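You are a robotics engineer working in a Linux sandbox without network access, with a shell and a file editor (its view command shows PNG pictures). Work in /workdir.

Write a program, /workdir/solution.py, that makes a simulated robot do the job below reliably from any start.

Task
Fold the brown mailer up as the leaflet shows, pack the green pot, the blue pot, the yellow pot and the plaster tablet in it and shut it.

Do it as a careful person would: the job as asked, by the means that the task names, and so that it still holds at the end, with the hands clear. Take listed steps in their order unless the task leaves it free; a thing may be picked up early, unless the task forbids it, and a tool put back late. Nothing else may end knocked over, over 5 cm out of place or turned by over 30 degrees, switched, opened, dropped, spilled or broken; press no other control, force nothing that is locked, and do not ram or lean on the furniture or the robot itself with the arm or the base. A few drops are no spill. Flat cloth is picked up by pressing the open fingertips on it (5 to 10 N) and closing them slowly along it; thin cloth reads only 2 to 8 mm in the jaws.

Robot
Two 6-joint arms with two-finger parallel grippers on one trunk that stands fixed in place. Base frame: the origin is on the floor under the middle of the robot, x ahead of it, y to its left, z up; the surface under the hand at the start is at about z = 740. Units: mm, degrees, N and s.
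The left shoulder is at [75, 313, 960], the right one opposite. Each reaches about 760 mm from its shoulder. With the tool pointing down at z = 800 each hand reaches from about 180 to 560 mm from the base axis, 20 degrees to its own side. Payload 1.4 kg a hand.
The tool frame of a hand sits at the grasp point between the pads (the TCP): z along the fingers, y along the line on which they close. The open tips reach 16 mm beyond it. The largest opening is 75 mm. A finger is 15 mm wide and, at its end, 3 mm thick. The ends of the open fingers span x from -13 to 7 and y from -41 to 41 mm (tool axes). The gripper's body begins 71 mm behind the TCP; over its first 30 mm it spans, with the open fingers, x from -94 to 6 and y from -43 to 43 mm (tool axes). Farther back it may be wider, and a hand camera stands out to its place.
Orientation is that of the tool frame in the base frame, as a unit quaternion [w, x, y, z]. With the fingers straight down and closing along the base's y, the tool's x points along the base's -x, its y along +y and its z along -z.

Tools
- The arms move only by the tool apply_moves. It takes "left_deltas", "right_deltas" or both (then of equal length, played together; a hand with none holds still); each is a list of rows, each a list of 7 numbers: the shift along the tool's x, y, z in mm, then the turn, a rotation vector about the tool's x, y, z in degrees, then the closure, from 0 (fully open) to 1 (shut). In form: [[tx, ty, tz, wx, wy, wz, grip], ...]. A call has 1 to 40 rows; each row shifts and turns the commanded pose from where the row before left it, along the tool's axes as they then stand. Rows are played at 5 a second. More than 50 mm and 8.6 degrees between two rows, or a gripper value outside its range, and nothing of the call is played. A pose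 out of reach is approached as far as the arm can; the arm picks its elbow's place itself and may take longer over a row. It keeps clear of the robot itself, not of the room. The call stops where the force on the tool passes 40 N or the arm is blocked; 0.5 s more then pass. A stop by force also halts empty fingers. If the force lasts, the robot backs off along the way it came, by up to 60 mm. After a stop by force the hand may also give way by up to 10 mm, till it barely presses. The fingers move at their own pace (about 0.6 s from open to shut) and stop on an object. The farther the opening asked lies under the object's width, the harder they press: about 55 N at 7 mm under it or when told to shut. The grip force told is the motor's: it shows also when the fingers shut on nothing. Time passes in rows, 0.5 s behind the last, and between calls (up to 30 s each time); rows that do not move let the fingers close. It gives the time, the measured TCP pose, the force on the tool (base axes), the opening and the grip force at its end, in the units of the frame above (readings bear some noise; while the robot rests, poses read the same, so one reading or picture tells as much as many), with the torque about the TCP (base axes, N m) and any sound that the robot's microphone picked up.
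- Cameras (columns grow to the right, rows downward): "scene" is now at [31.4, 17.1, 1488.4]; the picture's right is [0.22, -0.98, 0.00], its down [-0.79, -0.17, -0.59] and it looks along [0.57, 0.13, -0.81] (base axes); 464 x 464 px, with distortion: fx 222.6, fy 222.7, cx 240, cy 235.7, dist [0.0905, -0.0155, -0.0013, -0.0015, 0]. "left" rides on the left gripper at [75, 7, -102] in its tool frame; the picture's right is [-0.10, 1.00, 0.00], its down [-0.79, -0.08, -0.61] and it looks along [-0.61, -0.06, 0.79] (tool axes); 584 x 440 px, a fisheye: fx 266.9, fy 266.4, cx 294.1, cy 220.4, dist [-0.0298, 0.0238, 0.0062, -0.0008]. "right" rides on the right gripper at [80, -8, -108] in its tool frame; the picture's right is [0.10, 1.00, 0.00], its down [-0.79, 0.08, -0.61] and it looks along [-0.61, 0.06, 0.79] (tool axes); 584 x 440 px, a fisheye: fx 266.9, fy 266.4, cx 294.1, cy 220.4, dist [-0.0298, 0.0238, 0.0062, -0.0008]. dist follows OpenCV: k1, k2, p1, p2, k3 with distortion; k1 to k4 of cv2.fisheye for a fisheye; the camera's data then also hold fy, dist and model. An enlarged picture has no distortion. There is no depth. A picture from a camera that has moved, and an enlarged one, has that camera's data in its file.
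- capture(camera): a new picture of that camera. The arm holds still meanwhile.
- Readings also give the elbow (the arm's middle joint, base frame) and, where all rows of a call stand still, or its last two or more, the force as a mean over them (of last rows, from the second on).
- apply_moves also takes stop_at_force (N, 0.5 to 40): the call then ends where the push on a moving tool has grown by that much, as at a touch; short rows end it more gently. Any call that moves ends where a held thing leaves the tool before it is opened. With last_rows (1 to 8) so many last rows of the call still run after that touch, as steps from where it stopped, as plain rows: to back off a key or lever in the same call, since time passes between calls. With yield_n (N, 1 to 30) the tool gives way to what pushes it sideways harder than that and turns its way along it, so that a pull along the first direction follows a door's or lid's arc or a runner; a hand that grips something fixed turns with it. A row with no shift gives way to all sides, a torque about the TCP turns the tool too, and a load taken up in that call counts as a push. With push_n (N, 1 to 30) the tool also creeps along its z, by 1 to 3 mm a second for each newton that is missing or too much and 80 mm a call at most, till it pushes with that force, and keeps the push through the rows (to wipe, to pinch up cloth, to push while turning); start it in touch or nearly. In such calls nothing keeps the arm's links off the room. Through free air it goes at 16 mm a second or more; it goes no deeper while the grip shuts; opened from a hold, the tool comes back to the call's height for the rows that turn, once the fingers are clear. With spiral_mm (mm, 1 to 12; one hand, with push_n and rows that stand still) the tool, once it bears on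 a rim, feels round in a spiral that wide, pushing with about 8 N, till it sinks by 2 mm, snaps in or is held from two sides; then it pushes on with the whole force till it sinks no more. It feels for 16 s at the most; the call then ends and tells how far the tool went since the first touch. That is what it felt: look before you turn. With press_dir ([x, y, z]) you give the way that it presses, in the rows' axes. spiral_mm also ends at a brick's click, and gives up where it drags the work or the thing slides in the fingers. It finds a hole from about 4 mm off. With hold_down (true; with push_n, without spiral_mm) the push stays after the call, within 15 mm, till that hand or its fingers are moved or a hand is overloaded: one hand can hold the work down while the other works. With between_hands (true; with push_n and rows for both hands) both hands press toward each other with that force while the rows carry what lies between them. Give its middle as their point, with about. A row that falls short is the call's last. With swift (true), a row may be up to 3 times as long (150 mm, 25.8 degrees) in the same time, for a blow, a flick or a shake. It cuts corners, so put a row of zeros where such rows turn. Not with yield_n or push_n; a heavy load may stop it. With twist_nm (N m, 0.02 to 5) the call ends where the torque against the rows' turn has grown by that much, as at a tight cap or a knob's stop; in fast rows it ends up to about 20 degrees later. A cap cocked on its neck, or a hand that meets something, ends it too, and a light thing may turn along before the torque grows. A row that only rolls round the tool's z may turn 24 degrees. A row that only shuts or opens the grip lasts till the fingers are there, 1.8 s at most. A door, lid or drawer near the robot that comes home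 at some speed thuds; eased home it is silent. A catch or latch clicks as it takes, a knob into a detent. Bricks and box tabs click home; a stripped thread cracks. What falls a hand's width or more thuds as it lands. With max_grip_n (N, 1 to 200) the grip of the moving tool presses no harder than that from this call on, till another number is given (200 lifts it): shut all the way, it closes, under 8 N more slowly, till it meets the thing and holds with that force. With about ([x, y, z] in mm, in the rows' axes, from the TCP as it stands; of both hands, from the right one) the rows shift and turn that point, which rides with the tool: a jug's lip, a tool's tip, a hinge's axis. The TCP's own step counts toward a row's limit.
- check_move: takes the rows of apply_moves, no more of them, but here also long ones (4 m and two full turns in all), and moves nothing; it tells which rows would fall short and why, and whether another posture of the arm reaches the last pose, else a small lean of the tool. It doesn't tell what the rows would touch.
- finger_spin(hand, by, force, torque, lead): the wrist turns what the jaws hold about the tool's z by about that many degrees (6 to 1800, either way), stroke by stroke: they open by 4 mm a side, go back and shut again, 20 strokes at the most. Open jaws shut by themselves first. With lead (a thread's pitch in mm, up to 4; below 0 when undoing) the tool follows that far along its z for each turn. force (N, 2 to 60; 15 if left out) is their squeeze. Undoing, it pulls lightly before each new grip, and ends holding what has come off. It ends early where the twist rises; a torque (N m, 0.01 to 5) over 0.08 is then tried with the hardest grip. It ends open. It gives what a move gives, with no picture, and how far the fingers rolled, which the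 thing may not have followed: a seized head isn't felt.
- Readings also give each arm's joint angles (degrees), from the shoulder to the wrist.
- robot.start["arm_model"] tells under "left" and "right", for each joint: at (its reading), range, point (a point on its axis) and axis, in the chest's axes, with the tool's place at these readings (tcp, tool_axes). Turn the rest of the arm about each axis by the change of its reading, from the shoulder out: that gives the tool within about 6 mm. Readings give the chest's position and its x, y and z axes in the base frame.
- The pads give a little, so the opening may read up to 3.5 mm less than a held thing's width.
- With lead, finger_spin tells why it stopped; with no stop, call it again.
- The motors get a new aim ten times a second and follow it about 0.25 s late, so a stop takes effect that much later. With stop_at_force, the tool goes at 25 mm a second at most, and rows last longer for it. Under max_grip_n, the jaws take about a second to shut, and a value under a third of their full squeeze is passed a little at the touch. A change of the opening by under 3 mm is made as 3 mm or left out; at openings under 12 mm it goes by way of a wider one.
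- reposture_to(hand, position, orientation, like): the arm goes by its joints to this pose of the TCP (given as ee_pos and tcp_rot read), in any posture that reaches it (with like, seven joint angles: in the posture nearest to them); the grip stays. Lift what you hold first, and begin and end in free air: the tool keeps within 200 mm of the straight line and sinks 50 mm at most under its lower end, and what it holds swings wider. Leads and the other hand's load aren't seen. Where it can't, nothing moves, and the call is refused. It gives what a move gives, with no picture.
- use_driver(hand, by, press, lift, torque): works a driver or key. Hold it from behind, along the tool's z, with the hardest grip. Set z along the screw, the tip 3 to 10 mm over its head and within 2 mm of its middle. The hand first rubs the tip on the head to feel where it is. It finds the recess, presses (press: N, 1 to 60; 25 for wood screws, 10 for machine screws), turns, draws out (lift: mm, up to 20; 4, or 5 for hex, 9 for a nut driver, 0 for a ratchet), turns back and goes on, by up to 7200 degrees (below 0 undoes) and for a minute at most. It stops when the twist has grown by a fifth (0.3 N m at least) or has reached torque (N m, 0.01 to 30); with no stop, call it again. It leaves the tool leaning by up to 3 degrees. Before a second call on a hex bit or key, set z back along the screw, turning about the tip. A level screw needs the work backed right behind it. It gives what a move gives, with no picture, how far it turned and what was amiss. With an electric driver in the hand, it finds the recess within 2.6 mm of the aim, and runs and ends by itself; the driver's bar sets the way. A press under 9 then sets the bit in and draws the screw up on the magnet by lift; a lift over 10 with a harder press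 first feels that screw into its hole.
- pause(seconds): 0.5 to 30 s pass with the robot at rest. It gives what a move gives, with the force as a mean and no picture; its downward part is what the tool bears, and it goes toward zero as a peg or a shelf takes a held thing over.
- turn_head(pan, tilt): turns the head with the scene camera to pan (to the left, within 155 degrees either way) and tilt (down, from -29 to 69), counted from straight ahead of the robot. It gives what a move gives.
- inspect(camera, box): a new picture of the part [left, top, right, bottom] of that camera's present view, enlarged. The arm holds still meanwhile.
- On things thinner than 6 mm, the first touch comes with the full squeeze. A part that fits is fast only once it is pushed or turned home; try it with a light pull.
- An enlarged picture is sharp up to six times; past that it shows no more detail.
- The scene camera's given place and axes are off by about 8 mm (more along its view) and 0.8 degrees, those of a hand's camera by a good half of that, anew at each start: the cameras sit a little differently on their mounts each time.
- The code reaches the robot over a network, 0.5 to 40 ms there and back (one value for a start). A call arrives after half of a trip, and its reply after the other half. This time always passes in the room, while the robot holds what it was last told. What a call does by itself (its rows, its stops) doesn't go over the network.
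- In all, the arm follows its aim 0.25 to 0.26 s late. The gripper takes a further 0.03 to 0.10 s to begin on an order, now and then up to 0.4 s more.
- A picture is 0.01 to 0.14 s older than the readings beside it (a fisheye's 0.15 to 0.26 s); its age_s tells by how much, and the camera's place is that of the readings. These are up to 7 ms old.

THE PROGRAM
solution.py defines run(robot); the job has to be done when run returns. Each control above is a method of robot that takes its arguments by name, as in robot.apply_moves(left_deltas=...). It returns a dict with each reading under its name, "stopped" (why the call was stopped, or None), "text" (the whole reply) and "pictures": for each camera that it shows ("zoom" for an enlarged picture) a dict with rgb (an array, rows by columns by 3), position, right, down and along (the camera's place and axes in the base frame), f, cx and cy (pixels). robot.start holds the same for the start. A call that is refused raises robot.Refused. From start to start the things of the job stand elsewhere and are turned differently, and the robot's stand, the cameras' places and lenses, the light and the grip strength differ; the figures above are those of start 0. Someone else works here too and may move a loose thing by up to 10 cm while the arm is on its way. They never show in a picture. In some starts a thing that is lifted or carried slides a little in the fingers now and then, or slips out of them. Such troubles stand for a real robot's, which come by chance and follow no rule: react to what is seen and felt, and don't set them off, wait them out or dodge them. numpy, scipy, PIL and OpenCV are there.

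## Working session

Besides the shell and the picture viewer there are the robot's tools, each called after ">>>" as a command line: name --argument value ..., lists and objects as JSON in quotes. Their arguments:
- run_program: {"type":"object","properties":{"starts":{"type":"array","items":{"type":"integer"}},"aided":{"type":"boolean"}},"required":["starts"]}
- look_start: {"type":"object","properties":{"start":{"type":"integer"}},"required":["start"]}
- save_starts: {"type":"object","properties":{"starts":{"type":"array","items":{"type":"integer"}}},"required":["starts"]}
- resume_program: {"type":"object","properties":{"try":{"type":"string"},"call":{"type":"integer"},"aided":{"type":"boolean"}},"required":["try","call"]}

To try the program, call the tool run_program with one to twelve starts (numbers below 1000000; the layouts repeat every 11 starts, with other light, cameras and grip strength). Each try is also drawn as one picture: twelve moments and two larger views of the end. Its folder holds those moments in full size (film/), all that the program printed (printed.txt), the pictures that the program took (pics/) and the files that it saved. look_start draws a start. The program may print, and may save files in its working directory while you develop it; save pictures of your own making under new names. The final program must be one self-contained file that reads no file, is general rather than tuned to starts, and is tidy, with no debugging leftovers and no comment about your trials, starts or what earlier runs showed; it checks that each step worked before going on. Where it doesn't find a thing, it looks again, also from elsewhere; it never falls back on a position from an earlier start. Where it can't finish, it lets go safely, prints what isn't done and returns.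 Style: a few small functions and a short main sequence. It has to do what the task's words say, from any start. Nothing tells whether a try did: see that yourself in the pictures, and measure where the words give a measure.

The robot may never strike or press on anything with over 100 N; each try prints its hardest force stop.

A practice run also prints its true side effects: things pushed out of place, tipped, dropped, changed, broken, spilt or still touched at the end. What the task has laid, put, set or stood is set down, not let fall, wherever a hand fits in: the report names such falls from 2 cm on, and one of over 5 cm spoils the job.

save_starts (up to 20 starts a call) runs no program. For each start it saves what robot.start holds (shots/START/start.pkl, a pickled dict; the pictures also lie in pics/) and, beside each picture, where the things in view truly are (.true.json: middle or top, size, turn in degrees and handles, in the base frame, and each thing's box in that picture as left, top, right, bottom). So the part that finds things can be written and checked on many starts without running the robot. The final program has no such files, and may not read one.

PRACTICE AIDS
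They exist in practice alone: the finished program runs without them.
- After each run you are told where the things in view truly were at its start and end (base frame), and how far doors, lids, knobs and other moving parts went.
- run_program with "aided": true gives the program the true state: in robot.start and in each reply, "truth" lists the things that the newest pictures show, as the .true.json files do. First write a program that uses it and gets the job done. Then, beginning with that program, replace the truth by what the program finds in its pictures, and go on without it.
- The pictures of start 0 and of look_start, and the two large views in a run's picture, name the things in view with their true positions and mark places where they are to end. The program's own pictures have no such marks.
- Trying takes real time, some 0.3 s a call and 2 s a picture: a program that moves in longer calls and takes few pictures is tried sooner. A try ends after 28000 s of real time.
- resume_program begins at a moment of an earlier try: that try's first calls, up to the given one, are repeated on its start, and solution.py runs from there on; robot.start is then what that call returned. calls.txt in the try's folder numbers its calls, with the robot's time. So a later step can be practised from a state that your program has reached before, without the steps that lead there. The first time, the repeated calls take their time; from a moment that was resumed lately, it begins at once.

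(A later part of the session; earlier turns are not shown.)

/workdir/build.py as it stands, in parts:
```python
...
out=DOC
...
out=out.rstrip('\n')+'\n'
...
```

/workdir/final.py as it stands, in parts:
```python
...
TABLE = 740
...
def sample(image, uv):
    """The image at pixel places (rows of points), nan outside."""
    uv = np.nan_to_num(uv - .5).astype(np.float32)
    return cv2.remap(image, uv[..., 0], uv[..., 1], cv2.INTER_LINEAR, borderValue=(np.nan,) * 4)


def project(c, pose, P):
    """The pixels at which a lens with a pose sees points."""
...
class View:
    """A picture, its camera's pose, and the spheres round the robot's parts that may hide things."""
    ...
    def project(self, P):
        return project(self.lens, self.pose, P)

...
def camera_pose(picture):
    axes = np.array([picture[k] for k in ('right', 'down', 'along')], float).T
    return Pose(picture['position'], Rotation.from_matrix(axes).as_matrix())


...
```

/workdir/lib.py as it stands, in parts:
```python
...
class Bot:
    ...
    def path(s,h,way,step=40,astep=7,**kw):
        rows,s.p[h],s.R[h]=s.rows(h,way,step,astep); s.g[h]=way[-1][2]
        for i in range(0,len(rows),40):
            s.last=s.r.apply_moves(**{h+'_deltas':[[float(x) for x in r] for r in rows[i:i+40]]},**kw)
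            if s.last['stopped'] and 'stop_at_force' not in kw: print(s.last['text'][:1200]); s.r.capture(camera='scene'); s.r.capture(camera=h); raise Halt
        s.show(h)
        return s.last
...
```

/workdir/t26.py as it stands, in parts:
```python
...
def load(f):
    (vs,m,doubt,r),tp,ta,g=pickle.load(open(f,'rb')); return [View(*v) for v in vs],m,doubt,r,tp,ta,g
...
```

View /workdir/m.png

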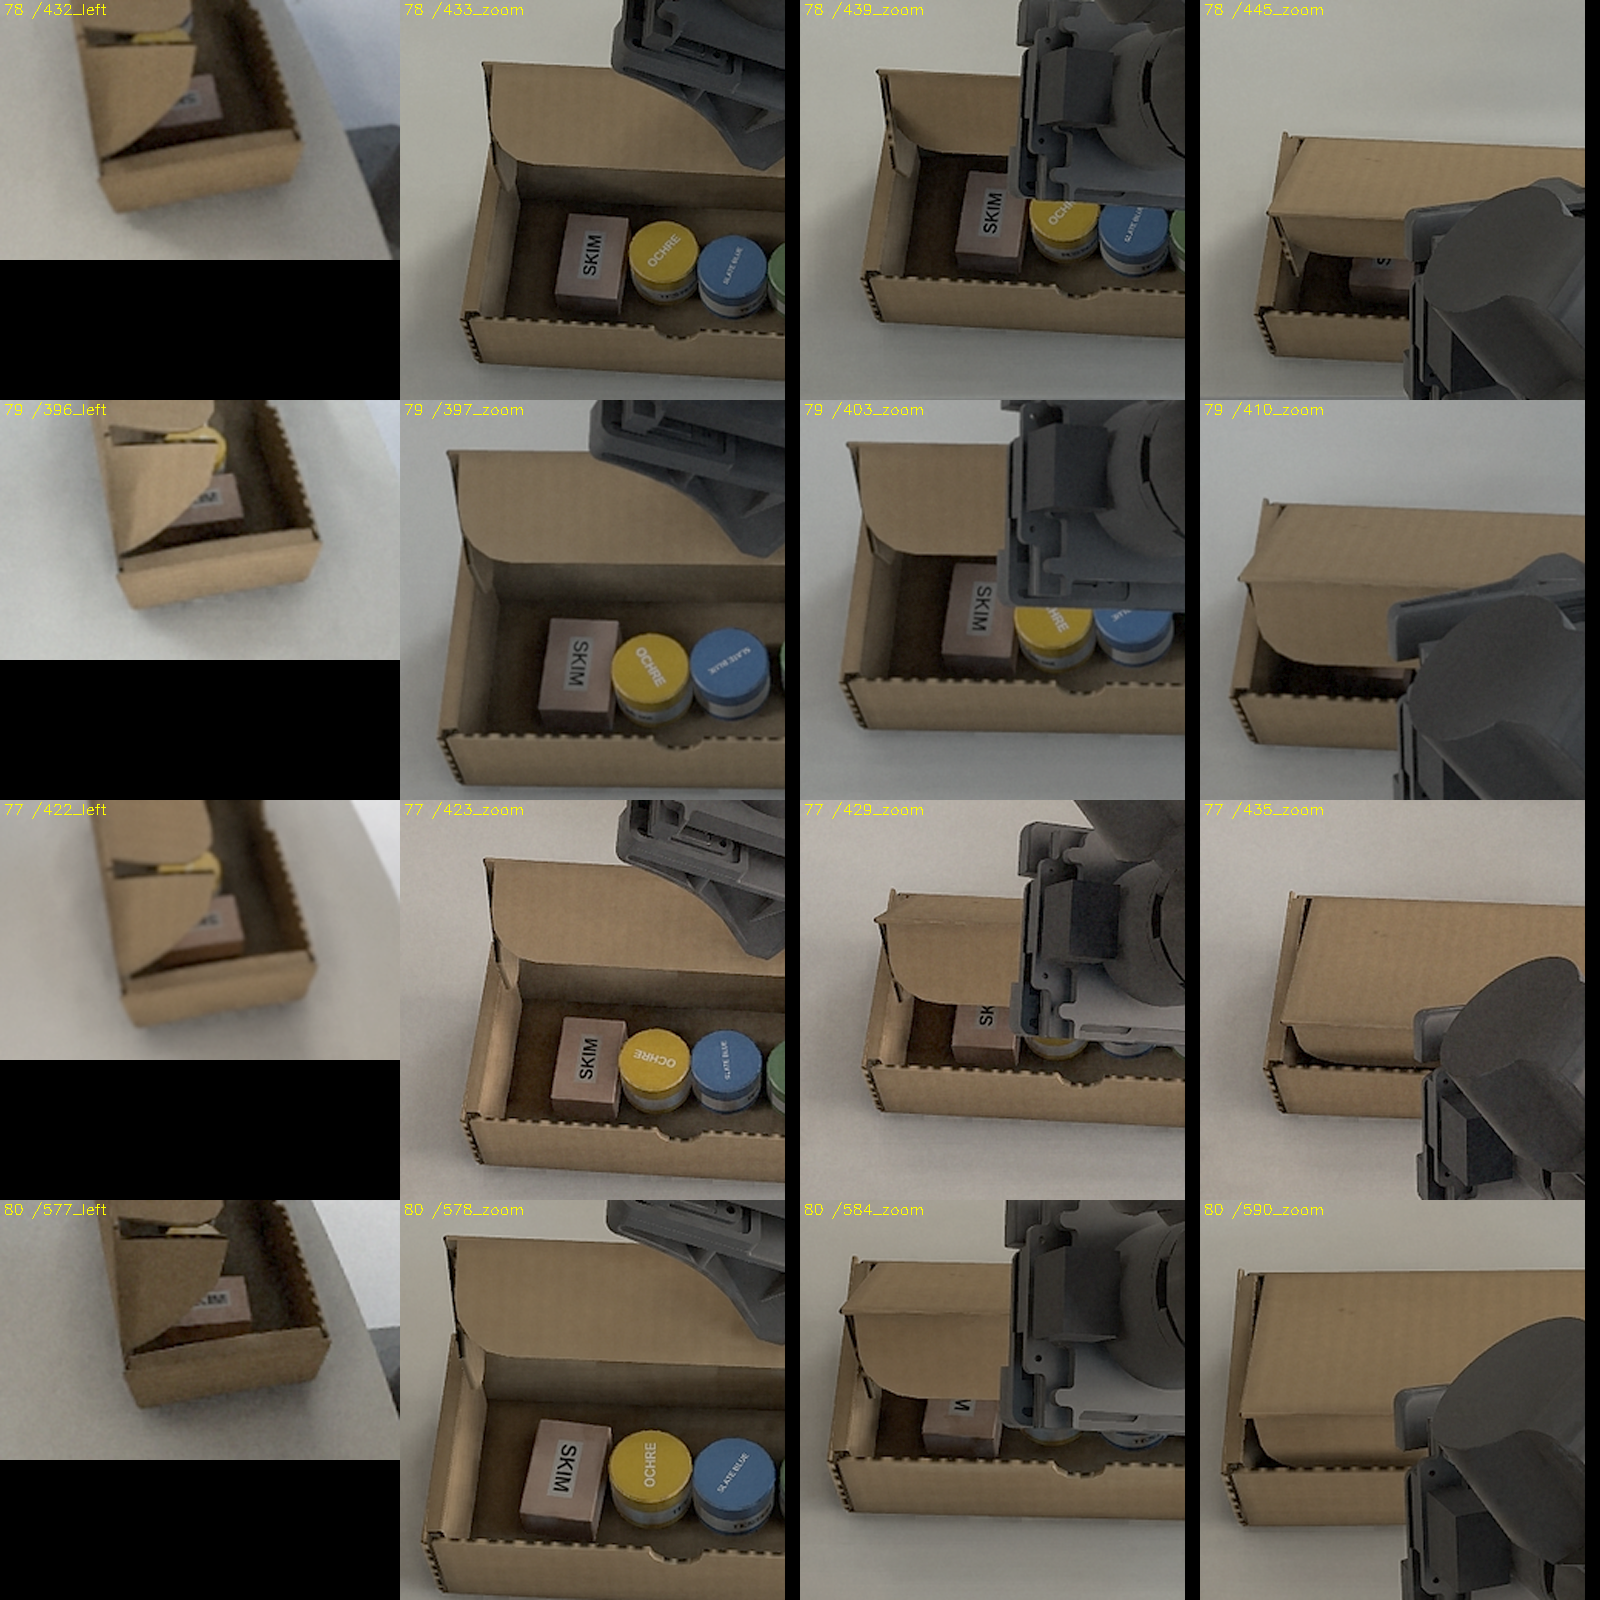

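```bash
cd /workdir; cat > t47.py <<'E'
import glob,re
for f in sorted(glob.glob('runs/0[789]*/log.txt')):
    t=open(f).read()
    if 'lower_lid' not in t: continue
    S={}; out=[]; n=0
    for line in t.split('\n'):
        if ' . ' in line:
            for k,v in re.findall(r' (Ltop|Rtop|Lin|Rin|Lwing|Rwing|lid|flap|B|Lout)(-?\d+)',line): S[k]=int(v)
            if 'lower_lid' in line:
                n+=1
                if n in(1,4,8): out.append(f"[top {S.get('Ltop')},{S.get('Rtop')} w{S.get('Lwing')},{S.get('Rwing')} B{S.get('B')} lid{S.get('lid')} f{S.get('flap')}]")
        if 'SHUT?' in line or 'TROUBLE shut' in line:
            if n: out.append(line.split(' ',1)[1][:40]); break
    print(f[5:16],*out)
E
python3 t47.py | tail -52
```

```text
078_start15 [top 82,82 w129,97 B90 lid9 f121] [top 82,82 w129,97 B90 lid38 f118] [top 82,82 w129,97 B90 lid68 f108]
078_start16 [top 81,87 w100,96 B89 lid8 f116] [top 81,87 w100,96 B91 lid27 f120] [top 81,87 w100,96 B91 lid70 f112]
078_start17 [top 78,83 w129,97 B90 lid6 f121] [top 78,83 w129,97 B90 lid36 f121] [top 78,83 w99,97 B90 lid69 f109]
078_start18 [top 82,87 w126,98 B91 lid10 f118] [top 82,87 w126,98 B91 lid39 f118] [top 82,87 w97,98 B91 lid69 f104]
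078_start19 [top 83,84 w101,96 B91 lid6 f116] [top 83,84 w101,96 B91 lid32 f116] [top 83,84 w101,96 B91 lid67 f104]
078_start20 [top 82,81 w101,96 B90 lid7 f118] [top 82,81 w101,96 B90 lid30 f118] [top 82,81 w101,96 B90 lid69 f105]
079_start23 [top 82,81 w103,96 B90 lid13 f116] [top 82,81 w103,96 B90 lid41 f116] [top 82,81 w103,96 B90 lid69 f114]
079_start24 [top 87,92 w101,96 B90 lid9 f118] [top 87,92 w101,96 B90 lid27 f130] TROUBLE shut INJECTED
079_start25 [top 83,79 w103,96 B89 lid15 f118] [top 83,79 w103,96 B92 lid48 f110] [top 83,79 w103,96 B92 lid70 f106]
079_start26 [top 82,82 w101,97 B89 lid10 f118] [top 82,82 w101,97 B92 lid27 f118] TROUBLE shut INJECTED
079_start27 [top 82,89 w127,97 B92 lid10 f121] [top 82,89 w127,97 B92 lid33 f121] [top 82,89 w98,97 B92 lid68 f105] TROUBLE shut INJECTED
079_start30 [top 80,88 w100,100 B91 lid10 f116] [top 80,88 w100,100 B91 lid37 f118] TROUBLE shut INJECTED
079_start31 [top 83,82 w101,97 B89 lid7 f118] TROUBLE shut INJECTED
082_start33 [top 80,83 w122,95 B90 lid14 f118] [top 80,83 w122,95 B90 lid14 f118] [top 80,83 w122,95 B90 lid60 f114] SHUT? True
082_start34 [top 82,82 w121,95 B91 lid9 f118] [top 82,82 w121,95 B91 lid36 f118] [top 82,82 w121,95 B91 lid69 f105] SHUT? True
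082_start35 [top 81,86 w142,96 B90 lid5 f125] [top 81,86 w142,96 B90 lid25 f127] [top 81,86 w142,96 B90 lid47 f115] SHUT? False
082_start36 [top 81,82 w131,97 B91 lid13 f120] [top 81,82 w125,97 B91 lid39 f120] [top 81,82 w100,97 B91 lid70 f107] SHUT? True
082_start40 [top 80,86 w101,99 B90 lid18 f116] [top 80,86 w101,99 B90 lid41 f116] [top 80,86 w101,99 B90 lid69 f107] SHUT? True
082_start42 [top 81,81 w97,95 B89 lid6 f121] [top 81,81 w97,95 B92 lid26 f130] [top 81,81 w97,95 B92 lid70 f112] SHUT? True
083_start35 [top 83,80 w100,96 B90 lid27 f108] [top 83,80 w100,96 B90 lid33 f128] [top 83,80 w100,96 B90 lid71 f122] TROUBLE shut stopped in row 1 (right han
083_start37 [top 83,87 w101,97 B91 lid12 f118] [top 83,87 w101,97 B91 lid36 f118] [top 83,87 w101,97 B91 lid70 f113] SHUT? True
083_start38 [top 81,88 w168,91 B90 lid14 f123] [top 81,88 w168,91 B90 lid30 f126] [top 81,88 w168,91 B90 lid71 f115] SHUT? True
083_start39 [top 80,82 w99,97 B90 lid12 f120] [top 80,82 w99,97 B90 lid30 f128] [top 80,82 w99,97 B90 lid68 f111] SHUT? True
083_start41 [top 80,85 w102,96 B90 lid13 f118] [top 80,85 w102,96 B90 lid13 f118] [top 80,85 w102,96 B90 lid60 f115] SHUT? True
083_start43 [top 82,81 w96,97 B90 lid19 f115] [top 82,81 w96,97 B90 lid27 f129] [top 82,81 w96,97 B90 lid68 f117] SHUT? True
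083_start44 [top 82,81 w101,93 B90 lid14 f118] [top 82,81 w101,93 B90 lid41 f118] [top 82,81 w101,93 B90 lid68 f110] SHUT? True
083_start45 [top 83,81 w100,93 B90 lid12 f113] [top 83,81 w100,93 B90 lid18 f117] [top 83,81 w100,93 B90 lid59 f118] SHUT? True
083_start47 [top 82,81 w99,95 B90 lid34 f102] [top 82,81 w99,95 B90 lid56 f78] [top 82,81 w99,95 B90 lid78 f76] SHUT? False
083_start53 [top 83,82 w101,96 B92 lid13 f118] [top 83,82 w101,96 B92 lid18 f118] [top 83,82 w101,96 B92 lid50 f134] SHUT? True
085_start47 [top 86,81 w102,95 B90 lid45 f72] [top 86,81 w102,95 B90 lid54 f67] [top 86,81 w102,95 B90 lid77 f64] SHUT? False
087_start47 [top 95,81 w99,95 B91 lid54 f40] [top 95,81 w99,95 B91 lid53 f40] [top 95,81 w99,95 B91 lid86 f27]
089_start47 [top 95,81 w100,95 B91 lid37 f80] [top 95,81 w100,95 B91 lid53 f77] [top 95,81 w100,95 B91 lid75 f72] SHUT? False
090_start47 [top 95,81 w100,95 B91 lid11 f123] [top 95,81 w100,95 B91 lid11 f138] [top 95,81 w100,95 B91 lid49 f136] SHUT? True
091_start56 [top 83,87 w100,94 B91 lid10 f134] [top 83,87 w100,94 B91 lid16 f136] [top 83,87 w100,94 B91 lid49 f136] SHUT? False
091_start57 [top 81,84 w103,96 B91 lid7 f116] [top 81,84 w103,96 B91 lid38 f118] [top 81,84 w103,96 B91 lid69 f113] SHUT? True
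091_start58 [top 80,82 w142,96 B90 lid3 f125] [top 80,82 w144,96 B90 lid10 f127] [top 80,82 w147,96 B90 lid47 f127] TROUBLE shut the arms were in each other
091_start59 [top 80,82 w100,97 B91 lid7 f132] [top 80,82 w100,97 B91 lid21 f135] [top 80,82 w100,97 B91 lid70 f124] SHUT? True
091_start60 [top 82,83 w101,96 B89 lid5 f115] [top 82,83 w101,96 B92 lid36 f118] [top 82,83 w101,96 B92 lid70 f112] SHUT? True
091_start61 [top 83,84 w101,98 B90 lid5 f115] [top 83,84 w101,98 B90 lid41 f118] [top 83,84 w101,98 B90 lid69 f113] SHUT? True
091_start62 [top 83,83 w99,97 B90 lid4 f117] [top 83,83 w99,97 B90 lid27 f129] [top 83,83 w99,97 B90 lid70 f116] SHUT? True
091_start63 [top 80,81 w101,96 B90 lid15 f118] [top 80,81 w101,96 B90 lid40 f118] [top 80,81 w101,96 B90 lid69 f108] SHUT? True
091_start64 [top 81,86 w98,95 B90 lid6 f134] [top 81,86 w98,95 B90 lid15 f137] [top 81,86 w98,95 B90 lid50 f133] SHUT? False
092_start56 [top 83,86 w103,94 B90 lid6 f112] [top 83,86 w103,94 B90 lid29 f106] [top 83,86 w103,94 B90 lid46 f103] TROUBLE shut the lid does not come down
093_start66 [top 83,90 w101,96 B90 lid7 f118] [top 83,90 w101,96 B90 lid39 f118] [top 83,90 w101,96 B90 lid69 f111] SHUT? True
093_start67 [top 80,82 w101,96 B89 lid7 f116] [top 80,82 w101,96 B92 lid38 f118] [top 80,82 w101,96 B92 lid70 f111] SHUT? True
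093_start68 [top 81,82 w101,94 B91 lid8 f118] [top 81,82 w101,94 B91 lid36 f118] [top 81,82 w101,94 B91 lid70 f113] SHUT? True
093_start69 [top 85,83 w100,96 B91 lid8 f118] [top 85,83 w100,96 B91 lid28 f128] [top 85,83 w100,96 B91 lid70 f117] SHUT? True
093_start72 [top 78,80 w99,97 B91 lid5 f118] [top 78,80 w99,97 B91 lid31 f125] [top 78,80 w99,97 B91 lid70 f117] SHUT? True
093_start73 [top 80,82 w95,94 B90 lid6 f118] [top 80,82 w95,94 B90 lid24 f131] [top 80,82 w95,94 B90 lid69 f121] SHUT? True
093_start74 [top 83,81 w100,98 B91 lid5 f114] [top 83,81 w100,98 B91 lid37 f117] [top 83,81 w100,98 B91 lid70 f110] SHUT? True
093_start75 [top 81,82 w101,97 B90 lid6 f114] [top 81,82 w101,97 B90 lid38 f117] [top 81,82 w101,97 B90 lid70 f112] SHUT? True
093_start76 [top 80,82 w99,96 B91 lid6 f120] [top 80,82 w99,96 B91 lid28 f127] [top 80,82 w99,96 B91 lid70 f115] SHUT? True
```

```bash
cd /workdir; for r in 083_start41 083_start45 093_start73 093_start67; do echo "# $r"; grep -E "look (shut|lower_lid|lid_is)|lower_lid" runs/$r/log.txt | sed -E 's/ [LR](fe|be|out|top|in)[0-9]+(\?|\/[0-9]+)?//g; s/^[0-9]+@[0-9]+ +//' | cut -c1-125 | head -13; done; cat dry2.py | head -70
```

```text
# 083_start41
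look shut l q0.70 [374  30 -95] err [-2.  -1.2 -0.5] F87? B93 lid11 flap105/108 Lwing100 Rwing95
. lower_lid 178 r [ 35   4 126] off [ 1 -2  1] w34.0 F 7 flap118
. lower_lid 178 l [216   9 152] off [-1  0 -2] w44.7 F 10 
. lower_lid 178 r [ 34   5 124] off [ 1 -6  1] w33.4 F 9 
. lower_lid 178 r [ 34   5 124] off [ 1 -6  1] w33.4 F 9 
. lower_lid 178 r [ 34  -5 114] off [ 2 -6  1] w33.4 F 7 lid24
. lower_lid 178 r [ 34 -16 100] off [ 2 -7  0] w33.6 F 7 lid36
look lower_lid r q0.91 [379  30 -95] err [ 3.2 -1.2 -0.8] F90 B92 lid35 flap118 Lwing100? Rwing90/95
. lower_lid 178 r [ 33 -24  84] off [ 3 -5 -6] w33.6 F 5 lid54 flap115
. lower_lid 178 r [ 32 -29  77] off [ 3 -4 -9] w33.8 F 5 lid60
. lower_lid 178 r [ 32 -31  70] off [ 5 -5 -9] w33.6 F 4 lid66 flap110
. lower_lid 178 r [ 31 -32  62] off [ 7 -3 -6] w37.0 F 9 flap107
look lower_lid r q0.95 [388  30 -93] err [ 3.1 -0.7 -1. ] F88 B92 lid67 flap115/108 Lwing100? Rwing90/95
# 083_start45
look shut l q0.61 [393  29 -93] err [ 6.9  0.4 -0.4] F86? B97/91 lid6/14 flap91/98 Lwing97/100 Rwing91
. lower_lid 178 r [ 34   2 122] off [ 2 -7  8] w34.0 F 7 flap113
. lower_lid 178 l [215   3 150] off [ 0 -1  1] w44.7 F 9 lid18 flap117
. lower_lid 178 r [ 33   9 118] off [ 2 -9  1] w33.2 F 9 
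. lower_lid 178 r [ 33   9 118] off [ 2 -9  1] w33.2 F 9 
. lower_lid 178 r [ 33  -1 113] off [ 1 -8 -6] w32.3 F 8 lid32 flap120
. lower_lid 178 r [ 34 -14 105] off [ 0 -2 -5] w31.9 F 6 lid37
look lower_lid r q0.86 [405  31 -91] err [ 1.6  0.8 -0.6] F87 B94 lid33/37 flap115/119 Lwing104? Rwing87/93
. lower_lid 178 r [ 35 -28  89] off [ 4 -7 -6] w33.0 F 8 lid49
. lower_lid 178 r [ 32 -28  79] off [ 6 -6 -9] w33.2 F 7 lid59 flap118
. lower_lid 178 r [ 30 -30  71] off [  9  -8 -13] w33.2 F 6 lid68 flap114
. lower_lid 178 r [ 27 -29  65] off [  9  -6 -10] w36.5 F 5 flap110
look lower_lid r q0.75 [412  33 -89] err [-1.4  1.1 -0.4] F87 B94 lid82/70 flap123/111 Lwing104? Rwing87/93
# 093_start73
look shut l q0.92 [412 -40 -92] err [ 1.5 -0.5 -0.8] F88 B92 lid4 flap103/112 Lwing96 Rwing92
. lower_lid 187 r [ 35  12 145] off [  3  -8 -12] w34.1 F 7 flap118
. lower_lid 187 r [ 33  12 138] off [ 4 -8 -5] w33.8 F 8 
. lower_lid 187 r [ 31  -1 122] off [ 5 -3 -3] w34.1 F 5 lid14 flap128
. lower_lid 187 r [ 30 -17 105] off [5 3 2] w33.8 F 6 lid24 flap131
look lower_lid r q0.56 [411 -38 -92] err [ 0.7  1.4 -1. ] F88 B91 lid43/24 flap101/131 Lwing96 Rwing91
. lower_lid 187 r [ 30 -32  83] off [5 6 4] w34.1 F 7 lid40
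. lower_lid 187 r [ 30 -39  69] off [ 7 -3 -7] w34.1 F 7 lid65 flap121
. lower_lid 187 r [ 29 -35  68] off [  8  -8 -11] w33.8 F 6 lid69
. lower_lid 187 r [ 27 -30  64] off [ 9 -8 -9] w34.3 F 8 
look lower_lid r q0.87 [412 -38 -92] err [-1.7  0.4 -0.8] F88 B93 lid76/71 flap126/120 Lwing97 Rwing90/94
. lower_lid 194 r [ 35 -18  69] off [0 9 1] w50.2 F 5 lid75 flap101
. lower_lid 195 r [ 35 -20  51] off [0 9 2] w70.2 F 14 lid91 flap88
# 093_start67
look shut l q0.87 [411  30 -92] err [ 4.2 -0.8 -0.6] F87? B93 lid4/7 flap104/109 Lwing101 Rwing92/96
. lower_lid 187 r [ 35  12 143] off [  4 -11  -8] w33.9 F 5 flap116
. lower_lid 187 r [ 31  14 134] off [  7 -15  -3] w33.9 F 5 lid9 flap118
. lower_lid 187 r [ 29   5 119] off [  6 -12   4] w34.3 F 8 lid17
. lower_lid 187 r [29 -9 98] off [ 1 -6  1] w33.2 F 5 B92 lid38
look lower_lid r q0.95 [427  37 -91] err [ 2.4 -0.4  0.2] F89 B93 lid35/38 flap115/118 Lwing102? Rwing89/96
. lower_lid 187 r [ 33 -24  82] off [ 4 -4 -3] w33.6 F 6 lid52
. lower_lid 187 r [ 31 -30  75] off [ 6 -2 -6] w33.6 F 4 lid60 flap116
. lower_lid 187 r [ 29 -34  68] off [ 7 -2 -7] w33.6 F 4 lid66
. lower_lid 187 r [ 28 -34  60] off [ 9 -3 -6] w33.9 F 8 lid70 flap111
look lower_lid r q0.86 [435  40 -89] err [-0.7  1.7  0.3] F88 B93 lid67 flap121/111 Lwing100? Rwing87/96
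. lower_lid 194 r [ 35 -18  69] off [ 3  6 -1] w50.4 F 7 lid79 flap98
. lower_lid 195 r [ 35 -20  51] off [ 4 10  3] w69.6 F 15 lid91 flap88
"""Kinematic dry run of the new code: python3 dry2.py x y [dx dy dyaw] [steps]"""
import sys; sys.path.insert(0,'/workdir/src')
import dry,pickle,numpy as np
import j_main as J, f_move as F, g_lay as G, h_fold as H, i_shut as I, d_arm as D
from j_main import *
np.set_printoptions(precision=1,suppress=True,linewidth=200)
class Fake(dry.Fake):
    def reply(s,**k):
        r=super().reply(); r['stopped']=None; r['heard']='click'; return r
    def apply_moves(s,**k):
        import io,contextlib
        o=io.StringIO()
        with contextlib.redirect_stdout(o): r=super().apply_moves(**k)
        f=sys._getframe(2)
        while f.f_code.co_name in('go','travel','move','let_go','home','insist'): f=f.f_back
        if o.getvalue(): print('  ','phys' if s.phys else 'cmd ',f.f_code.co_name,f.f_lineno,o.getvalue().split(' ',3)[3].strip())
        return r
def look(rig,hand=None,expect=None,doubt=None):
    rig.mailer=rig.mailer.folded(expect or {}); 
    for n in (doubt or {}):
        if 'wing' in n: rig.mailer.angles[n]=97
    return rig.mailer.angles
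Rig.look=look; I.lid_is_shut=lambda r:[r.hands[L].home(),r.hands[R].travel(r.hands[R].at((190,-40,130),wall_tool(90,30),OPEN)),r.hands[R].home()]; Rig.from_hand=lambda s,h:None
Hand.joints=lambda s:getattr(s,'goal',vec(s.rig.reply[s.h+'_joint angles'])[JOINTS])
Hand.width=lambda s:max(s.aim.width,getattr(s,'holding',2.2)) if s.aim else 75
TH={}
def search(rig,names):
    for h in rig.hands.values(): h.home()
    return {n:TH[n] for n in names}
def find_thing(view,name,p,span,shade=0):
    for h in RIG.hands.values(): h.holding=40 if name==TABLET else 36
    return 1,TH[name]
G.search=I.search=search; G.find_thing=find_thing; I.pack=pack=I.put_in
def run(x,y,d=(0,0,0),phys=False,only=None):
    global RIG
    f=Fake(0); f.phys=phys
    F.SPRING=D.SPRING*(1e9 if phys else 1); F.FRICTION=D.FRICTION*(0 if phys else 1)
    rig=RIG=Rig(f); rig.table=Table(x-125,y+370,None,None); flat,work,last=work_places(rig)
    rig.mailer=Mailer(flat@Pose((d[0],d[1],0),turn(0,0,d[2])))
    for k,n in enumerate(THINGS): TH[n]=on_table(430+60*(k%2),300 if k<2 else -250,-80)
    for h in rig.hands.values(): h.home()
    def jolt(r,work=work): r.mailer=Mailer(work@Pose((d[0],d[1],0),turn(0,0,d[2])),r.mailer.angles); [setattr(h,'holding',2.2) for h in r.hands.values()]
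    steps=[('lift',lift_front),('back',lambda r:crease_back(r,50)),('earsR',lambda r:fold_ears(r,R)),('side',crease_side),('jolt',jolt),('earsL',lambda r:fold_ears(r,L)),('rollR',roll_right),('rollL',roll_left),('straight',straighten),
           *[('pack',lambda r,n=n:pack(r,n)) for n in THINGS],("jolt",lambda r:jolt(r,last)),('wing',lambda r:fold_wing(r,R)),('shut',shut),('half',lambda r:r.mailer.angles.update(lid=39,flap=65)),('reopen',reopen)]
    for name,g in steps:
        try: g(rig)
        except Trouble as e:
            import traceback; tb=traceback.extract_tb(sys.exc_info()[2]); print('  TROUBLE',name,e,[(t.name,t.lineno) for t in tb if t.name not in('run','<lambda>','move','solve','require','<listcomp>')])
            for h in rig.hands.values(): h.command=reading_pose(rig.reply,h.h)
        if only==name: break
    print('phys' if phys else 'cmd',x,y,d,'calls',f.n,'time',round(f.t))
if __name__=='__main__':
    a=[float(v) for v in sys.argv[1:6]]
    for phys in(False,True): run(a[0],a[1],a[2:] or (0,0,0),phys,sys.argv[6] if len(sys.argv)>6 else None)
```

```bash
cd /workdir; ls runs/094_start81/pics | grep png | sed -n '25,200p' | tr '\n' ' '; echo; sed -n '85,200p' runs/094_start81/calls.txt | awk '{printf "%s %s %s; ", $1,$2,substr($4,1,5)}'; cp main_dev.py solution.py
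```

```text
053_right.png 063_zoom.png 064_zoom.png 066_left.png 070_left.png 072_scene.png 074_left.png 076_left.png 085_zoom.png 086_zoom.png 087_scene.png 088_zoom.png 089_zoom.png 095_zoom.png 097_zoom.png 099_zoom.png 101_zoom.png 105_zoom.png 114_zoom.png 116_zoom.png 118_zoom.png 120_zoom.png 123_zoom.png 128_left.png 129_zoom.png 137_left.png 138_zoom.png 145_left.png 146_zoom.png 153_left.png 154_zoom.png 169_zoom.png 170_zoom.png 171_zoom.png 177_zoom.png 179_zoom.png 181_zoom.png 183_zoom.png 186_zoom.png 191_left.png 192_zoom.png 199_left.png 200_zoom.png 207_left.png 208_zoom.png 215_left.png 216_zoom.png 230_zoom.png 231_zoom.png 232_zoom.png 237_left.png 238_zoom.png 245_left.png 246_zoom.png 252_left.png 253_zoom.png 260_left.png 261_zoom.png 275_zoom.png 276_zoom.png 277_zoom.png 282_left.png 283_zoom.png 289_left.png 290_zoom.png 297_left.png 298_zoom.png 
85 141.5 apply; 86 142.8 apply; 87 142.8 inspe; 88 145.7 apply; 89 149.2 apply; 90 151.9 apply; 91 155.3 apply; 92 157.2 apply; 93 158.3 apply; 94 158.3 inspe; 95 159.3 apply; 96 159.3 inspe; 97 160.3 apply; 98 160.3 inspe; 99 161.3 apply; 100 161.3 inspe; 101 162.3 apply; 102 163.6 apply; 103 163.6 inspe; 104 165.6 apply; 105 168.2 apply; 106 172.5 apply; 107 172.8 captu; 108 172.8 inspe; 109 174.6 apply; 110 177.2 apply; 111 183.7 apply; 112 184.8 apply; 113 188.2 apply; 114 188.5 captu; 115 188.5 inspe; 116 190.3 apply; 117 192.8 apply; 118 199.4 apply; 119 200.5 apply; 120 203.7 apply; 121 204.0 captu; 122 204.0 inspe; 123 205.8 apply; 124 208.3 apply; 125 215.1 apply; 126 216.2 apply; 127 219.3 apply; 128 219.7 captu; 129 219.7 inspe; 130 221.5 apply; 131 224.2 apply; 132 230.9 apply; 133 232.0 apply; 134 235.3 apply; 135 239.9 apply; 136 240.6 repos; 137 241.4 repos; 138 242.1 repos; 139 244.8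 apply; 140 250.6 apply; 141 251.3 repos; 142 251.3 inspe; 143 251.7 inspe; 144 251.8 inspe; 145 255.1 apply; 146 258.6 apply; 147 260.6 apply; 148 261.7 apply; 149 261.7 inspe; 150 262.7 apply; 151 262.7 inspe; 152 263.8 apply; 153 263.8 inspe; 154 264.6 apply; 155 264.6 inspe; 156 265.6 apply; 157 266.9 apply; 158 266.9 inspe; 159 270.3 apply; 160 272.9 apply; 161 276.0 apply; 162 276.3 captu; 163 276.4 inspe; 164 278.2 apply; 165 280.4 apply; 166 287.1 apply; 167 288.2 apply; 168 291.6 apply; 169 291.9 captu; 170 291.9 inspe; 171 293.7 apply; 172 295.9 apply; 173 302.6 apply; 174 303.8 apply; 175 307.2 apply; 176 307.5 captu; 177 307.5 inspe; 178 309.4 apply; 179 311.7 apply; 180 318.2 apply; 181 319.3 apply; 182 322.7 apply; 183 323.0 captu; 184 323.0 inspe; 185 324.9 apply; 186 327.2 apply; 187 333.3 apply; 188 334.4 apply; 189 337.6 apply; 190 343.8 apply; 191 344.5 repos; 192 345.2 repos; 193 345.9 repos; 194 348.7 apply; 195 355.6 apply; 196 356.4 repos; 197 356.4 inspe; 198 356.7 inspe; 199 356.8 inspe; 200 360.9 apply; 
```

>>> run_program --starts '[78,79,81]' --aided true

```text
start 78: the program ran to its end; ended at 740 s after 433 calls; force stops 0; side effects: none; picture: runs/095_start78/film.png
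truly, at the start (base frame, mm): brown mailer middle [437.0, 119.0, 741.0], turned -81.0 degrees; green pot middle [666.0, 391.0, 754.0], turned 88.0 degrees; brown mailer inside top [441.0, 119.0, 743.0], turned -81.0 degrees; blue pot middle [406.0, 400.0, 754.0], turned 85.0 degrees; yellow pot middle [614.0, -112.0, 754.0], turned -114.0 degrees; plaster tablet middle [485.0, -141.0, 750.0], turned -28.0 degrees; brown mailer right front ear middle [384.0, -12.0, 741.0], turned to -0.0 degrees (shut 90.0, open 0.0); brown mailer left inner wall middle [407.0, 302.0, 741.0], turned to 0.0 degrees (shut 90.0, open 0.0); brown mailer left wall top middle [411.0, 274.0, 741.0], turned to 0.0 degrees (shut 90.0, open 0.0); brown mailer left front ear middle [345.0, 226.0, 741.0], turned to -0.0 degrees (shut 90.0, open 0.0); brown mailer left outer wall middle [416.0, 246.0, 741.0], turned to -0.0 degrees (shut 90.0, open 0.0); brown mailer front wall middle [363.0, 107.0, 741.0], turned to 0.0 degrees (shut 90.0, open 0.0); brown mailer left back ear middle [489.0, 250.0, 741.0], turned to 0.0 degrees (shut 90.0, open 0.0); brown mailer right outer wall middle [457.0, -9.0, 741.0], turned to -0.0 degrees (shut 90.0, open 0.0); brown mailer right wall top middle [462.0, -37.0, 741.0], turned to 0.0 degrees (shut 90.0, open 0.0); brown mailer right inner wall middle [467.0, -65.0, 741.0], turned to 0.0 degrees (shut 90.0, open 0.0)
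truly, at the end (base frame, mm): brown mailer middle [420.0, 42.0, 741.0], turned -94.0 degrees; brown mailer inside top [424.0, 42.0, 743.0], turned -94.0 degrees; blue pot middle [420.0, 21.0, 757.0], turned -28.0 degrees; yellow pot middle [426.0, 57.0, 757.0], turned -39.0 degrees; plaster tablet middle [427.0, 93.0, 753.0], turned -5.0 degrees; trap lid middle [438.0, -545.0, 753.0], turned -90.0 degrees; middle yellow weir middle [550.0, -390.0, 779.0], turned -90.0 degrees; tall blue weir middle [550.0, -350.0, 784.0], turned -90.0 degrees; low green weir middle [550.0, -310.0, 774.0], turned -90.0 degrees; brown mailer left wall top middle [427.0, 142.0, 793.0], turned to 81.5 degrees (shut 90.0, open 0.0); brown mailer left outer wall middle [427.0, 146.0, 767.0], turned to 89.5 degrees (shut 90.0, open 0.0); brown mailer left inner wall middle [427.0, 139.0, 769.0], turned to 97.6 degrees (shut 90.0, open 0.0); brown mailer left lid wing middle [427.0, 131.0, 772.0], turned to 100.7 degrees (shut 90.0, open 0.0); brown mailer right wall top middle [413.0, -58.0, 793.0], turned to 81.0 degrees (shut 90.0, open 0.0); brown mailer right front ear middle [385.0, -56.0, 766.0], turned to 89.4 degrees (shut 90.0, open 0.0); brown mailer right outer wall middle [413.0, -61.0, 767.0], turned to 89.5 degrees (shut 90.0, open 0.0)
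truly, parts that move: brown mailer right front ear turns from 90 (shut) to 0 (open) degrees: -0 at the start, -0.7 to 172 on the way, 89.4 at the end; brown mailer left inner wall turns from 90 (shut) to 0 (open) degrees: 0 at the start, -0.1 to 108.3 on the way, 97.6 at the end; brown mailer left wall top turns from 90 (shut) to 0 (open) degrees: 0 at the start, 0 to 98.2 on the way, 81.5 at the end; brown mailer left front ear turns from 90 (shut) to 0 (open) degrees: -0 at the start, -0 to 172 on the way, 89.4 at the end; brown mailer left outer wall turns from 90 (shut) to 0 (open) degrees: -0 at the start, -1.8 to 90.8 on the way, 89.5 at the end; brown mailer front wall turns from 90 (shut) to 0 (open) degrees: 0 at the start, 0 to 90.4 on the way, 89 at the end; brown mailer left back ear turns from 90 (shut) to 0 (open) degrees: 0 at the start, -5.8 to 172 on the way, 89.4 at the end; brown mailer right outer wall turns from 90 (shut) to 0 (open) degrees: -0 at the start, -0 to 91.1 on the way, 89.5 at the end
all done
last shut fails clear

start 79: the program ran to its end; ended at 652 s after 380 calls; force stops 0; side effects: none; picture: runs/095_start79/film.png
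truly, at the start (base frame, mm): brown mailer middle [436.0, 67.0, 741.0], turned -69.0 degrees; green pot middle [342.0, 322.0, 754.0], turned -88.0 degrees; brown mailer inside top [439.0, 68.0, 743.0], turned -69.0 degrees; blue pot middle [583.0, 287.0, 754.0], turned -149.0 degrees; yellow pot middle [532.0, -233.0, 754.0], turned 127.0 degrees; plaster tablet middle [340.0, -190.0, 750.0], turned 94.0 degrees; brown mailer left inner wall middle [369.0, 240.0, 741.0], turned to 0.0 degrees (shut 90.0, open 0.0); brown mailer left wall top middle [379.0, 214.0, 741.0], turned to 0.0 degrees (shut 90.0, open 0.0); brown mailer left outer wall middle [389.0, 187.0, 741.0], turned to -0.0 degrees (shut 90.0, open 0.0); brown mailer left front ear middle [324.0, 154.0, 741.0], turned to -0.0 degrees (shut 90.0, open 0.0); brown mailer right front ear middle [411.0, -72.0, 741.0], turned to -0.0 degrees (shut 90.0, open 0.0); brown mailer left back ear middle [460.0, 206.0, 741.0], turned to 0.0 degrees (shut 90.0, open 0.0); brown mailer front wall middle [366.0, 40.0, 741.0], turned to 0.0 degrees (shut 90.0, open 0.0); brown mailer right outer wall middle [482.0, -54.0, 741.0], turned to -0.0 degrees (shut 90.0, open 0.0); brown mailer right wall top middle [492.0, -80.0, 741.0], turned to 0.0 degrees (shut 90.0, open 0.0); brown mailer right inner wall middle [502.0, -107.0, 741.0], turned to 0.0 degrees (shut 90.0, open 0.0)
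truly, at the end (base frame, mm): brown mailer middle [410.0, 48.0, 741.0], turned -95.0 degrees; brown mailer inside top [414.0, 47.0, 743.0], turned -95.0 degrees; yellow pot middle [413.0, 63.0, 757.0], turned -164.0 degrees; plaster tablet middle [419.0, 98.0, 753.0], turned 173.0 degrees; tall blue weir middle [500.0, -400.0, 784.0], turned -90.0 degrees; middle yellow weir middle [500.0, -440.0, 779.0], turned -90.0 degrees; low green weir middle [500.0, -360.0, 774.0], turned -90.0 degrees; trap lid middle [388.0, -595.0, 753.0], turned -90.0 degrees; brown mailer left wall top middle [420.0, 148.0, 793.0], turned to 81.9 degrees (shut 90.0, open 0.0); brown mailer left outer wall middle [420.0, 151.0, 767.0], turned to 89.5 degrees (shut 90.0, open 0.0); brown mailer left inner wall middle [419.0, 144.0, 769.0], turned to 97.2 degrees (shut 90.0, open 0.0); brown mailer left lid wing middle [419.0, 137.0, 772.0], turned to 99.0 degrees (shut 90.0, open 0.0); trap tank middle [570.0, -609.0, 792.0], turned -90.0 degrees; brown mailer right wall top middle [401.0, -52.0, 793.0], turned to 84.5 degrees (shut 90.0, open 0.0); brown mailer right outer wall middle [400.0, -55.0, 767.0], turned to 89.5 degrees (shut 90.0, open 0.0); brown mailer right front ear middle [372.0, -49.0, 766.0], turned to 89.4 degrees (shut 90.0, open 0.0)
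truly, parts that move: brown mailer left inner wall turns from 90 (shut) to 0 (open) degrees: 0 at the start, 0 to 102.1 on the way, 97.2 at the end; brown mailer left wall top turns from 90 (shut) to 0 (open) degrees: 0 at the start, 0 to 98.3 on the way, 81.9 at the end; brown mailer left outer wall turns from 90 (shut) to 0 (open) degrees: -0 at the start, -1.8 to 90.8 on the way, 89.5 at the end; brown mailer left front ear turns from 90 (shut) to 0 (open) degrees: -0 at the start, -0 to 172 on the way, 89.4 at the end; brown mailer right front ear turns from 90 (shut) to 0 (open) degrees: -0 at the start, -0.7 to 172 on the way, 89.4 at the end; brown mailer left back ear turns from 90 (shut) to 0 (open) degrees: 0 at the start, -6.2 to 172 on the way, 89.4 at the end; brown mailer front wall turns from 90 (shut) to 0 (open) degrees: 0 at the start, 0 to 90.4 on the way, 89 at the end; brown mailer right outer wall turns from 90 (shut) to 0 (open) degrees: -0 at the start, -0 to 91.1 on the way, 89.5 at the end
all done
last shut fails

start 81: the program ran to its end; ended at 456 s after 243 calls; force stops 0; side effects: none; picture: runs/095_start81/film.png
truly, at the start (base frame, mm): brown mailer middle [490.0, 81.0, 741.0], turned -116.0 degrees; green pot middle [663.0, 235.0, 754.0], turned -34.0 degrees; brown mailer inside top [494.0, 79.0, 743.0], turned -116.0 degrees; blue pot middle [499.0, 378.0, 754.0], turned 138.0 degrees; yellow pot middle [496.0, -136.0, 754.0], turned -46.0 degrees; plaster tablet middle [512.0, -251.0, 750.0], turned 88.0 degrees; brown mailer right inner wall middle [407.0, -85.0, 741.0], turned to 0.0 degrees (shut 90.0, open 0.0); brown mailer right wall top middle [420.0, -60.0, 741.0], turned to 0.0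 degrees (shut 90.0, open 0.0); brown mailer right front ear middle [371.0, 5.0, 741.0], turned to -0.0 degrees (shut 90.0, open 0.0); brown mailer right outer wall middle [433.0, -34.0, 741.0], turned to -0.0 degrees (shut 90.0, open 0.0); brown mailer right back ear middle [502.0, -60.0, 741.0], turned to 0.0 degrees (shut 90.0, open 0.0); brown mailer front wall middle [424.0, 114.0, 741.0], turned to 0.0 degrees (shut 90.0, open 0.0); brown mailer left front ear middle [479.0, 222.0, 741.0], turned to -0.0 degrees (shut 90.0, open 0.0); brown mailer right lid wing middle [573.0, -84.0, 741.0], turned to 0.0 degrees (shut 90.0, open 0.0); brown mailer back wall middle [557.0, 48.0, 741.0], turned to -0.0 degrees (shut 90.0, open 0.0); brown mailer left outer wall middle [548.0, 196.0, 741.0], turned to -0.0 degrees (shut 90.0, open 0.0)
truly, at the end (base frame, mm): brown mailer middle [413.0, 50.0, 746.0], turned -109.0 degrees; green pot middle [423.0, 359.0, 754.0], turned -20.0 degrees; brown mailer inside top [417.0, 49.0, 747.0], turned -109.0 degrees; blue pot middle [499.0, 378.0, 754.0], turned 138.0 degrees; yellow pot middle [436.0, -296.0, 754.0], turned -65.0 degrees; plaster tablet middle [512.0, -251.0, 750.0], turned 88.0 degrees; brown mailer left front ear middle [385.0, 189.0, 752.0], turned to 0.3 degrees (shut 90.0, open 0.0); trap lid middle [488.0, -545.0, 753.0], turned -90.0 degrees; brown mailer left inner wall middle [475.0, 226.0, 748.0], turned to 0.4 degrees (shut 90.0, open 0.0); brown mailer left wall top middle [465.0, 199.0, 747.0], turned to 0.6 degrees (shut 90.0, open 0.0); brown mailer right inner wall middle [352.0, -125.0, 747.0], turned to 0.0 degrees (shut 90.0, open 0.0); middle yellow weir middle [600.0, -390.0, 779.0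], turned -90.0 degrees; tall blue weir middle [600.0, -350.0, 784.0], turned -90.0 degrees; brown mailer left outer wall middle [456.0, 172.0, 747.0], turned to 0.8 degrees (shut 90.0, open 0.0); low green weir middle [600.0, -310.0, 774.0], turned -90.0 degrees; brown mailer right wall top middle [361.0, -98.0, 746.0], turned to 1.0 degrees (shut 90.0, open 0.0)
truly, parts that move: brown mailer right inner wall turns from 90 (shut) to 0 (open) degrees: 0 at the start, 0 to 0.1 on the way, 0 at the end; brown mailer right wall top turns from 90 (shut) to 0 (open) degrees: 0 at the start, 0 to 1.3 on the way, 1 at the end; brown mailer right front ear turns from 90 (shut) to 0 (open) degrees: -0 at the start, -10.8 to -0 on the way, -1 at the end; brown mailer right outer wall turns from 90 (shut) to 0 (open) degrees: -0 at the start, -2.2 to 1.5 on the way, 1 at the end; brown mailer right back ear turns from 90 (shut) to 0 (open) degrees: 0 at the start, 0 to 0.5 on the way, 0.5 at the end; brown mailer front wall turns from 90 (shut) to 0 (open) degrees: 0 at the start, -0.9 to 4.7 on the way, 1 at the end; brown mailer left front ear turns from 90 (shut) to 0 (open) degrees: -0 at the start, -0 to 0.3 on the way, 0.3 at the end; brown mailer right lid wing turns from 90 (shut) to 0 (open) degrees: 0 at the start, 0 to 0.4 on the way, 0.4 at the end
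last walls fails walls walls walls
```

```bash
cd /workdir; cat > t48.py <<'E'
import sys,glob,pickle; sys.path.insert(0,'/workdir/src'); sys.path.insert(0,'/workdir')
from j_main import *
for n in('survey','clear'):
    rig=pickle.load(open(f'runs/095_start81/state_{n}.pkl','rb'))[0]; print(rig.table.front,rig.table.left)
rig=pickle.load(open(f'runs/095_start81/state_survey.pkl','rb'))[0]
view=View(rig.lens,camera_pose(rig.lens)@rig.head); P=np.stack(np.meshgrid(np.arange(620,150,-1.),np.arange(560,-460,-1.),TABLE,indexing='ij'),-1)[:,:,0]
im=sample(rig.lens['rgb'].astype(np.float32),view.project(P)); m=np.nanmedian(im[:160]); im=np.uint8(np.clip((np.nan_to_num(im)-m)*2+150,0,255))
cv2.imwrite('m.png',im[...,::-1])
E
python3 t48.py; for r in 095_start78 095_start79; do echo "# $r"; grep TROUBLE runs/$r/log.txt; sed -n '/== done wing/,$p' runs/$r/log.txt | grep -E "look (shut|lower_lid|lid_is|fold_flap)|lower_lid|fold_flap" | sed -E 's/ [LR](fe|be|out|top|in)[0-9]+(\?|\/[0-9]+)?//g; s/^[0-9]+@[0-9]+ +//' | cut -c1-125 | head -24; done
```

```text
185.0 450.0
185.0 450.0
# 095_start78
41@79 TROUBLE clear stopped in row 5 (right hand): the held thing left the tool; the commanded pose is now the
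look fold_flap r q0.90 [400  33 -94] err [ 3.  -0.5 -0.5] F87? B93? lid4 flap105/109 Lwing167 Rwing90/98
. fold_flap 169 r [ 35   2 149] off [  5  -5 -13] w40.9 F 5 
look fold_flap r q0.84 [401  32 -94] err [ 3.2 -1.4 -0.6] F87? B93? lid4 flap106/109 Lwing167 Rwing90/98
. fold_flap 169 r [ 34   3 146] off [  5  -6 -11] w40.6 F 4 
look fold_flap r q0.81 [401  32 -94] err [ 3.3 -1.5 -0.6] F87? B93? lid4 flap106/109 Lwing167 Rwing89/98
look shut l q0.93 [401  31 -95] err [ 2.3 -1.  -0.2] F87? B94/91 lid3/7 flap103/110 Lwing99 Rwing97
. lower_lid 187 r [ 35  12 146] off [  5  -7 -10] w35.0 F 7 flap114
. lower_lid 187 r [ 31  11 137] off [  8 -10  -7] w35.0 F 10 lid10 flap118
. lower_lid 187 r [ 28   0 123] off [ 10 -12  -2] w35.0 F 6 lid18
. lower_lid 187 r [ 26 -10 104] off [ 5 -6 -2] w33.0 F 5 lid36
look lower_lid r q0.94 [414  38 -94] err [ 2.2  0.1 -0.4] F88 B93 lid34 flap115 Lwing100? Rwing95
. lower_lid 187 r [ 29 -23  86] off [ 4 -4 -5] w33.0 F 7 lid53
. lower_lid 187 r [ 30 -30  77] off [ 3 -3 -7] w33.3 F 7 lid61 flap115
. lower_lid 187 r [ 32 -33  69] off [ 4 -6 -9] w33.9 F 5 lid68 flap106
. lower_lid 187 r [ 31 -31  62] off [ 4 -4 -5] w36.7 F 5 flap110
look lower_lid r q0.73 [423  40 -93] err [-0.7  0.1  0.1] F87 B93 lid82/70 flap122/111 Lwing99? Rwing95/98
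. lower_lid 194 r [ 35 -18  69] off [2 9 1] w50.4 F 7 lid77 flap100
. lower_lid 195 r [ 35 -20  51] off [ 3 10  3] w70.3 F 14 lid91 flap88
. lower_lid 197 r [ 35 -20 155] off [ 5  2 -3] w70.3 F 3 
look lid_is_shut r q0.84 [423  41 -94] err [ 2.6  2.  -0. ] F89 B94 lid90 flap90 Lwing95? Rwing95
# 095_start79
look fold_flap r q0.79 [418  39 -95] err [ 3.9 -0.6  0.1] F87? B93? lid3/6 flap106/110 Lwing163 Rwing91/97
look shut l q0.89 [415  37 -96] err [ 0.4 -1.   0.1] F87? B94/91 lid2/6 flap103/109 Lwing100 Rwing89/97
. lower_lid 187 r [ 35  12 142] off [ 2 -5 -8] w34.3 F 9 flap118
. lower_lid 187 r [ 33   9 135] off [ 3 -6 -3] w34.3 F 9 lid9
. lower_lid 187 r [ 32  -3 119] off [ 4 -7  1] w34.3 F 8 B92 lid19
. lower_lid 187 r [ 31 -15 100] off [ 4 -6  0] w33.2 F 6 lid34 flap124
look lower_lid r q0.81 [418  38 -96] err [ 2.6  1.  -0.3] F88 B93 lid30/34 flap120/124 Lwing99? Rwing89/97
. lower_lid 187 r [ 31 -24  83] off [ 5 -7 -5] w33.5 F 7 lid49 flap128
. lower_lid 187 r [ 30 -28  76] off [ 6 -6 -7] w33.5 F 6 lid56
. lower_lid 187 r [ 29 -30  69] off [ 6 -4 -6] w33.7 F 7 lid61
. lower_lid 187 r [ 29 -32  59] off [ 6 -4 -8] w34.8 F 7 lid71 flap123
look lower_lid r q0.92 [419  40 -95] err [ 0.3  1.9 -0.3] F88 B93 lid69 flap125 Lwing100? Rwing87/97
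. lower_lid 194 r [ 35 -18  69] off [ 0 10  3] w50.0 F 6 lid73 flap101
. lower_lid 195 r [ 35 -20  51] off [2 8 2] w70.1 F 14 lid91 flap88
. lower_lid 197 r [ 35 -20 155] off [ 3  3 -3] w70.1 F 5 
look lid_is_shut r q0.88 [413  37 -97] err [ 2.5 -0.2 -0.8] F90 B94 lid88/91 flap86 Lwing95? Rwing95
```

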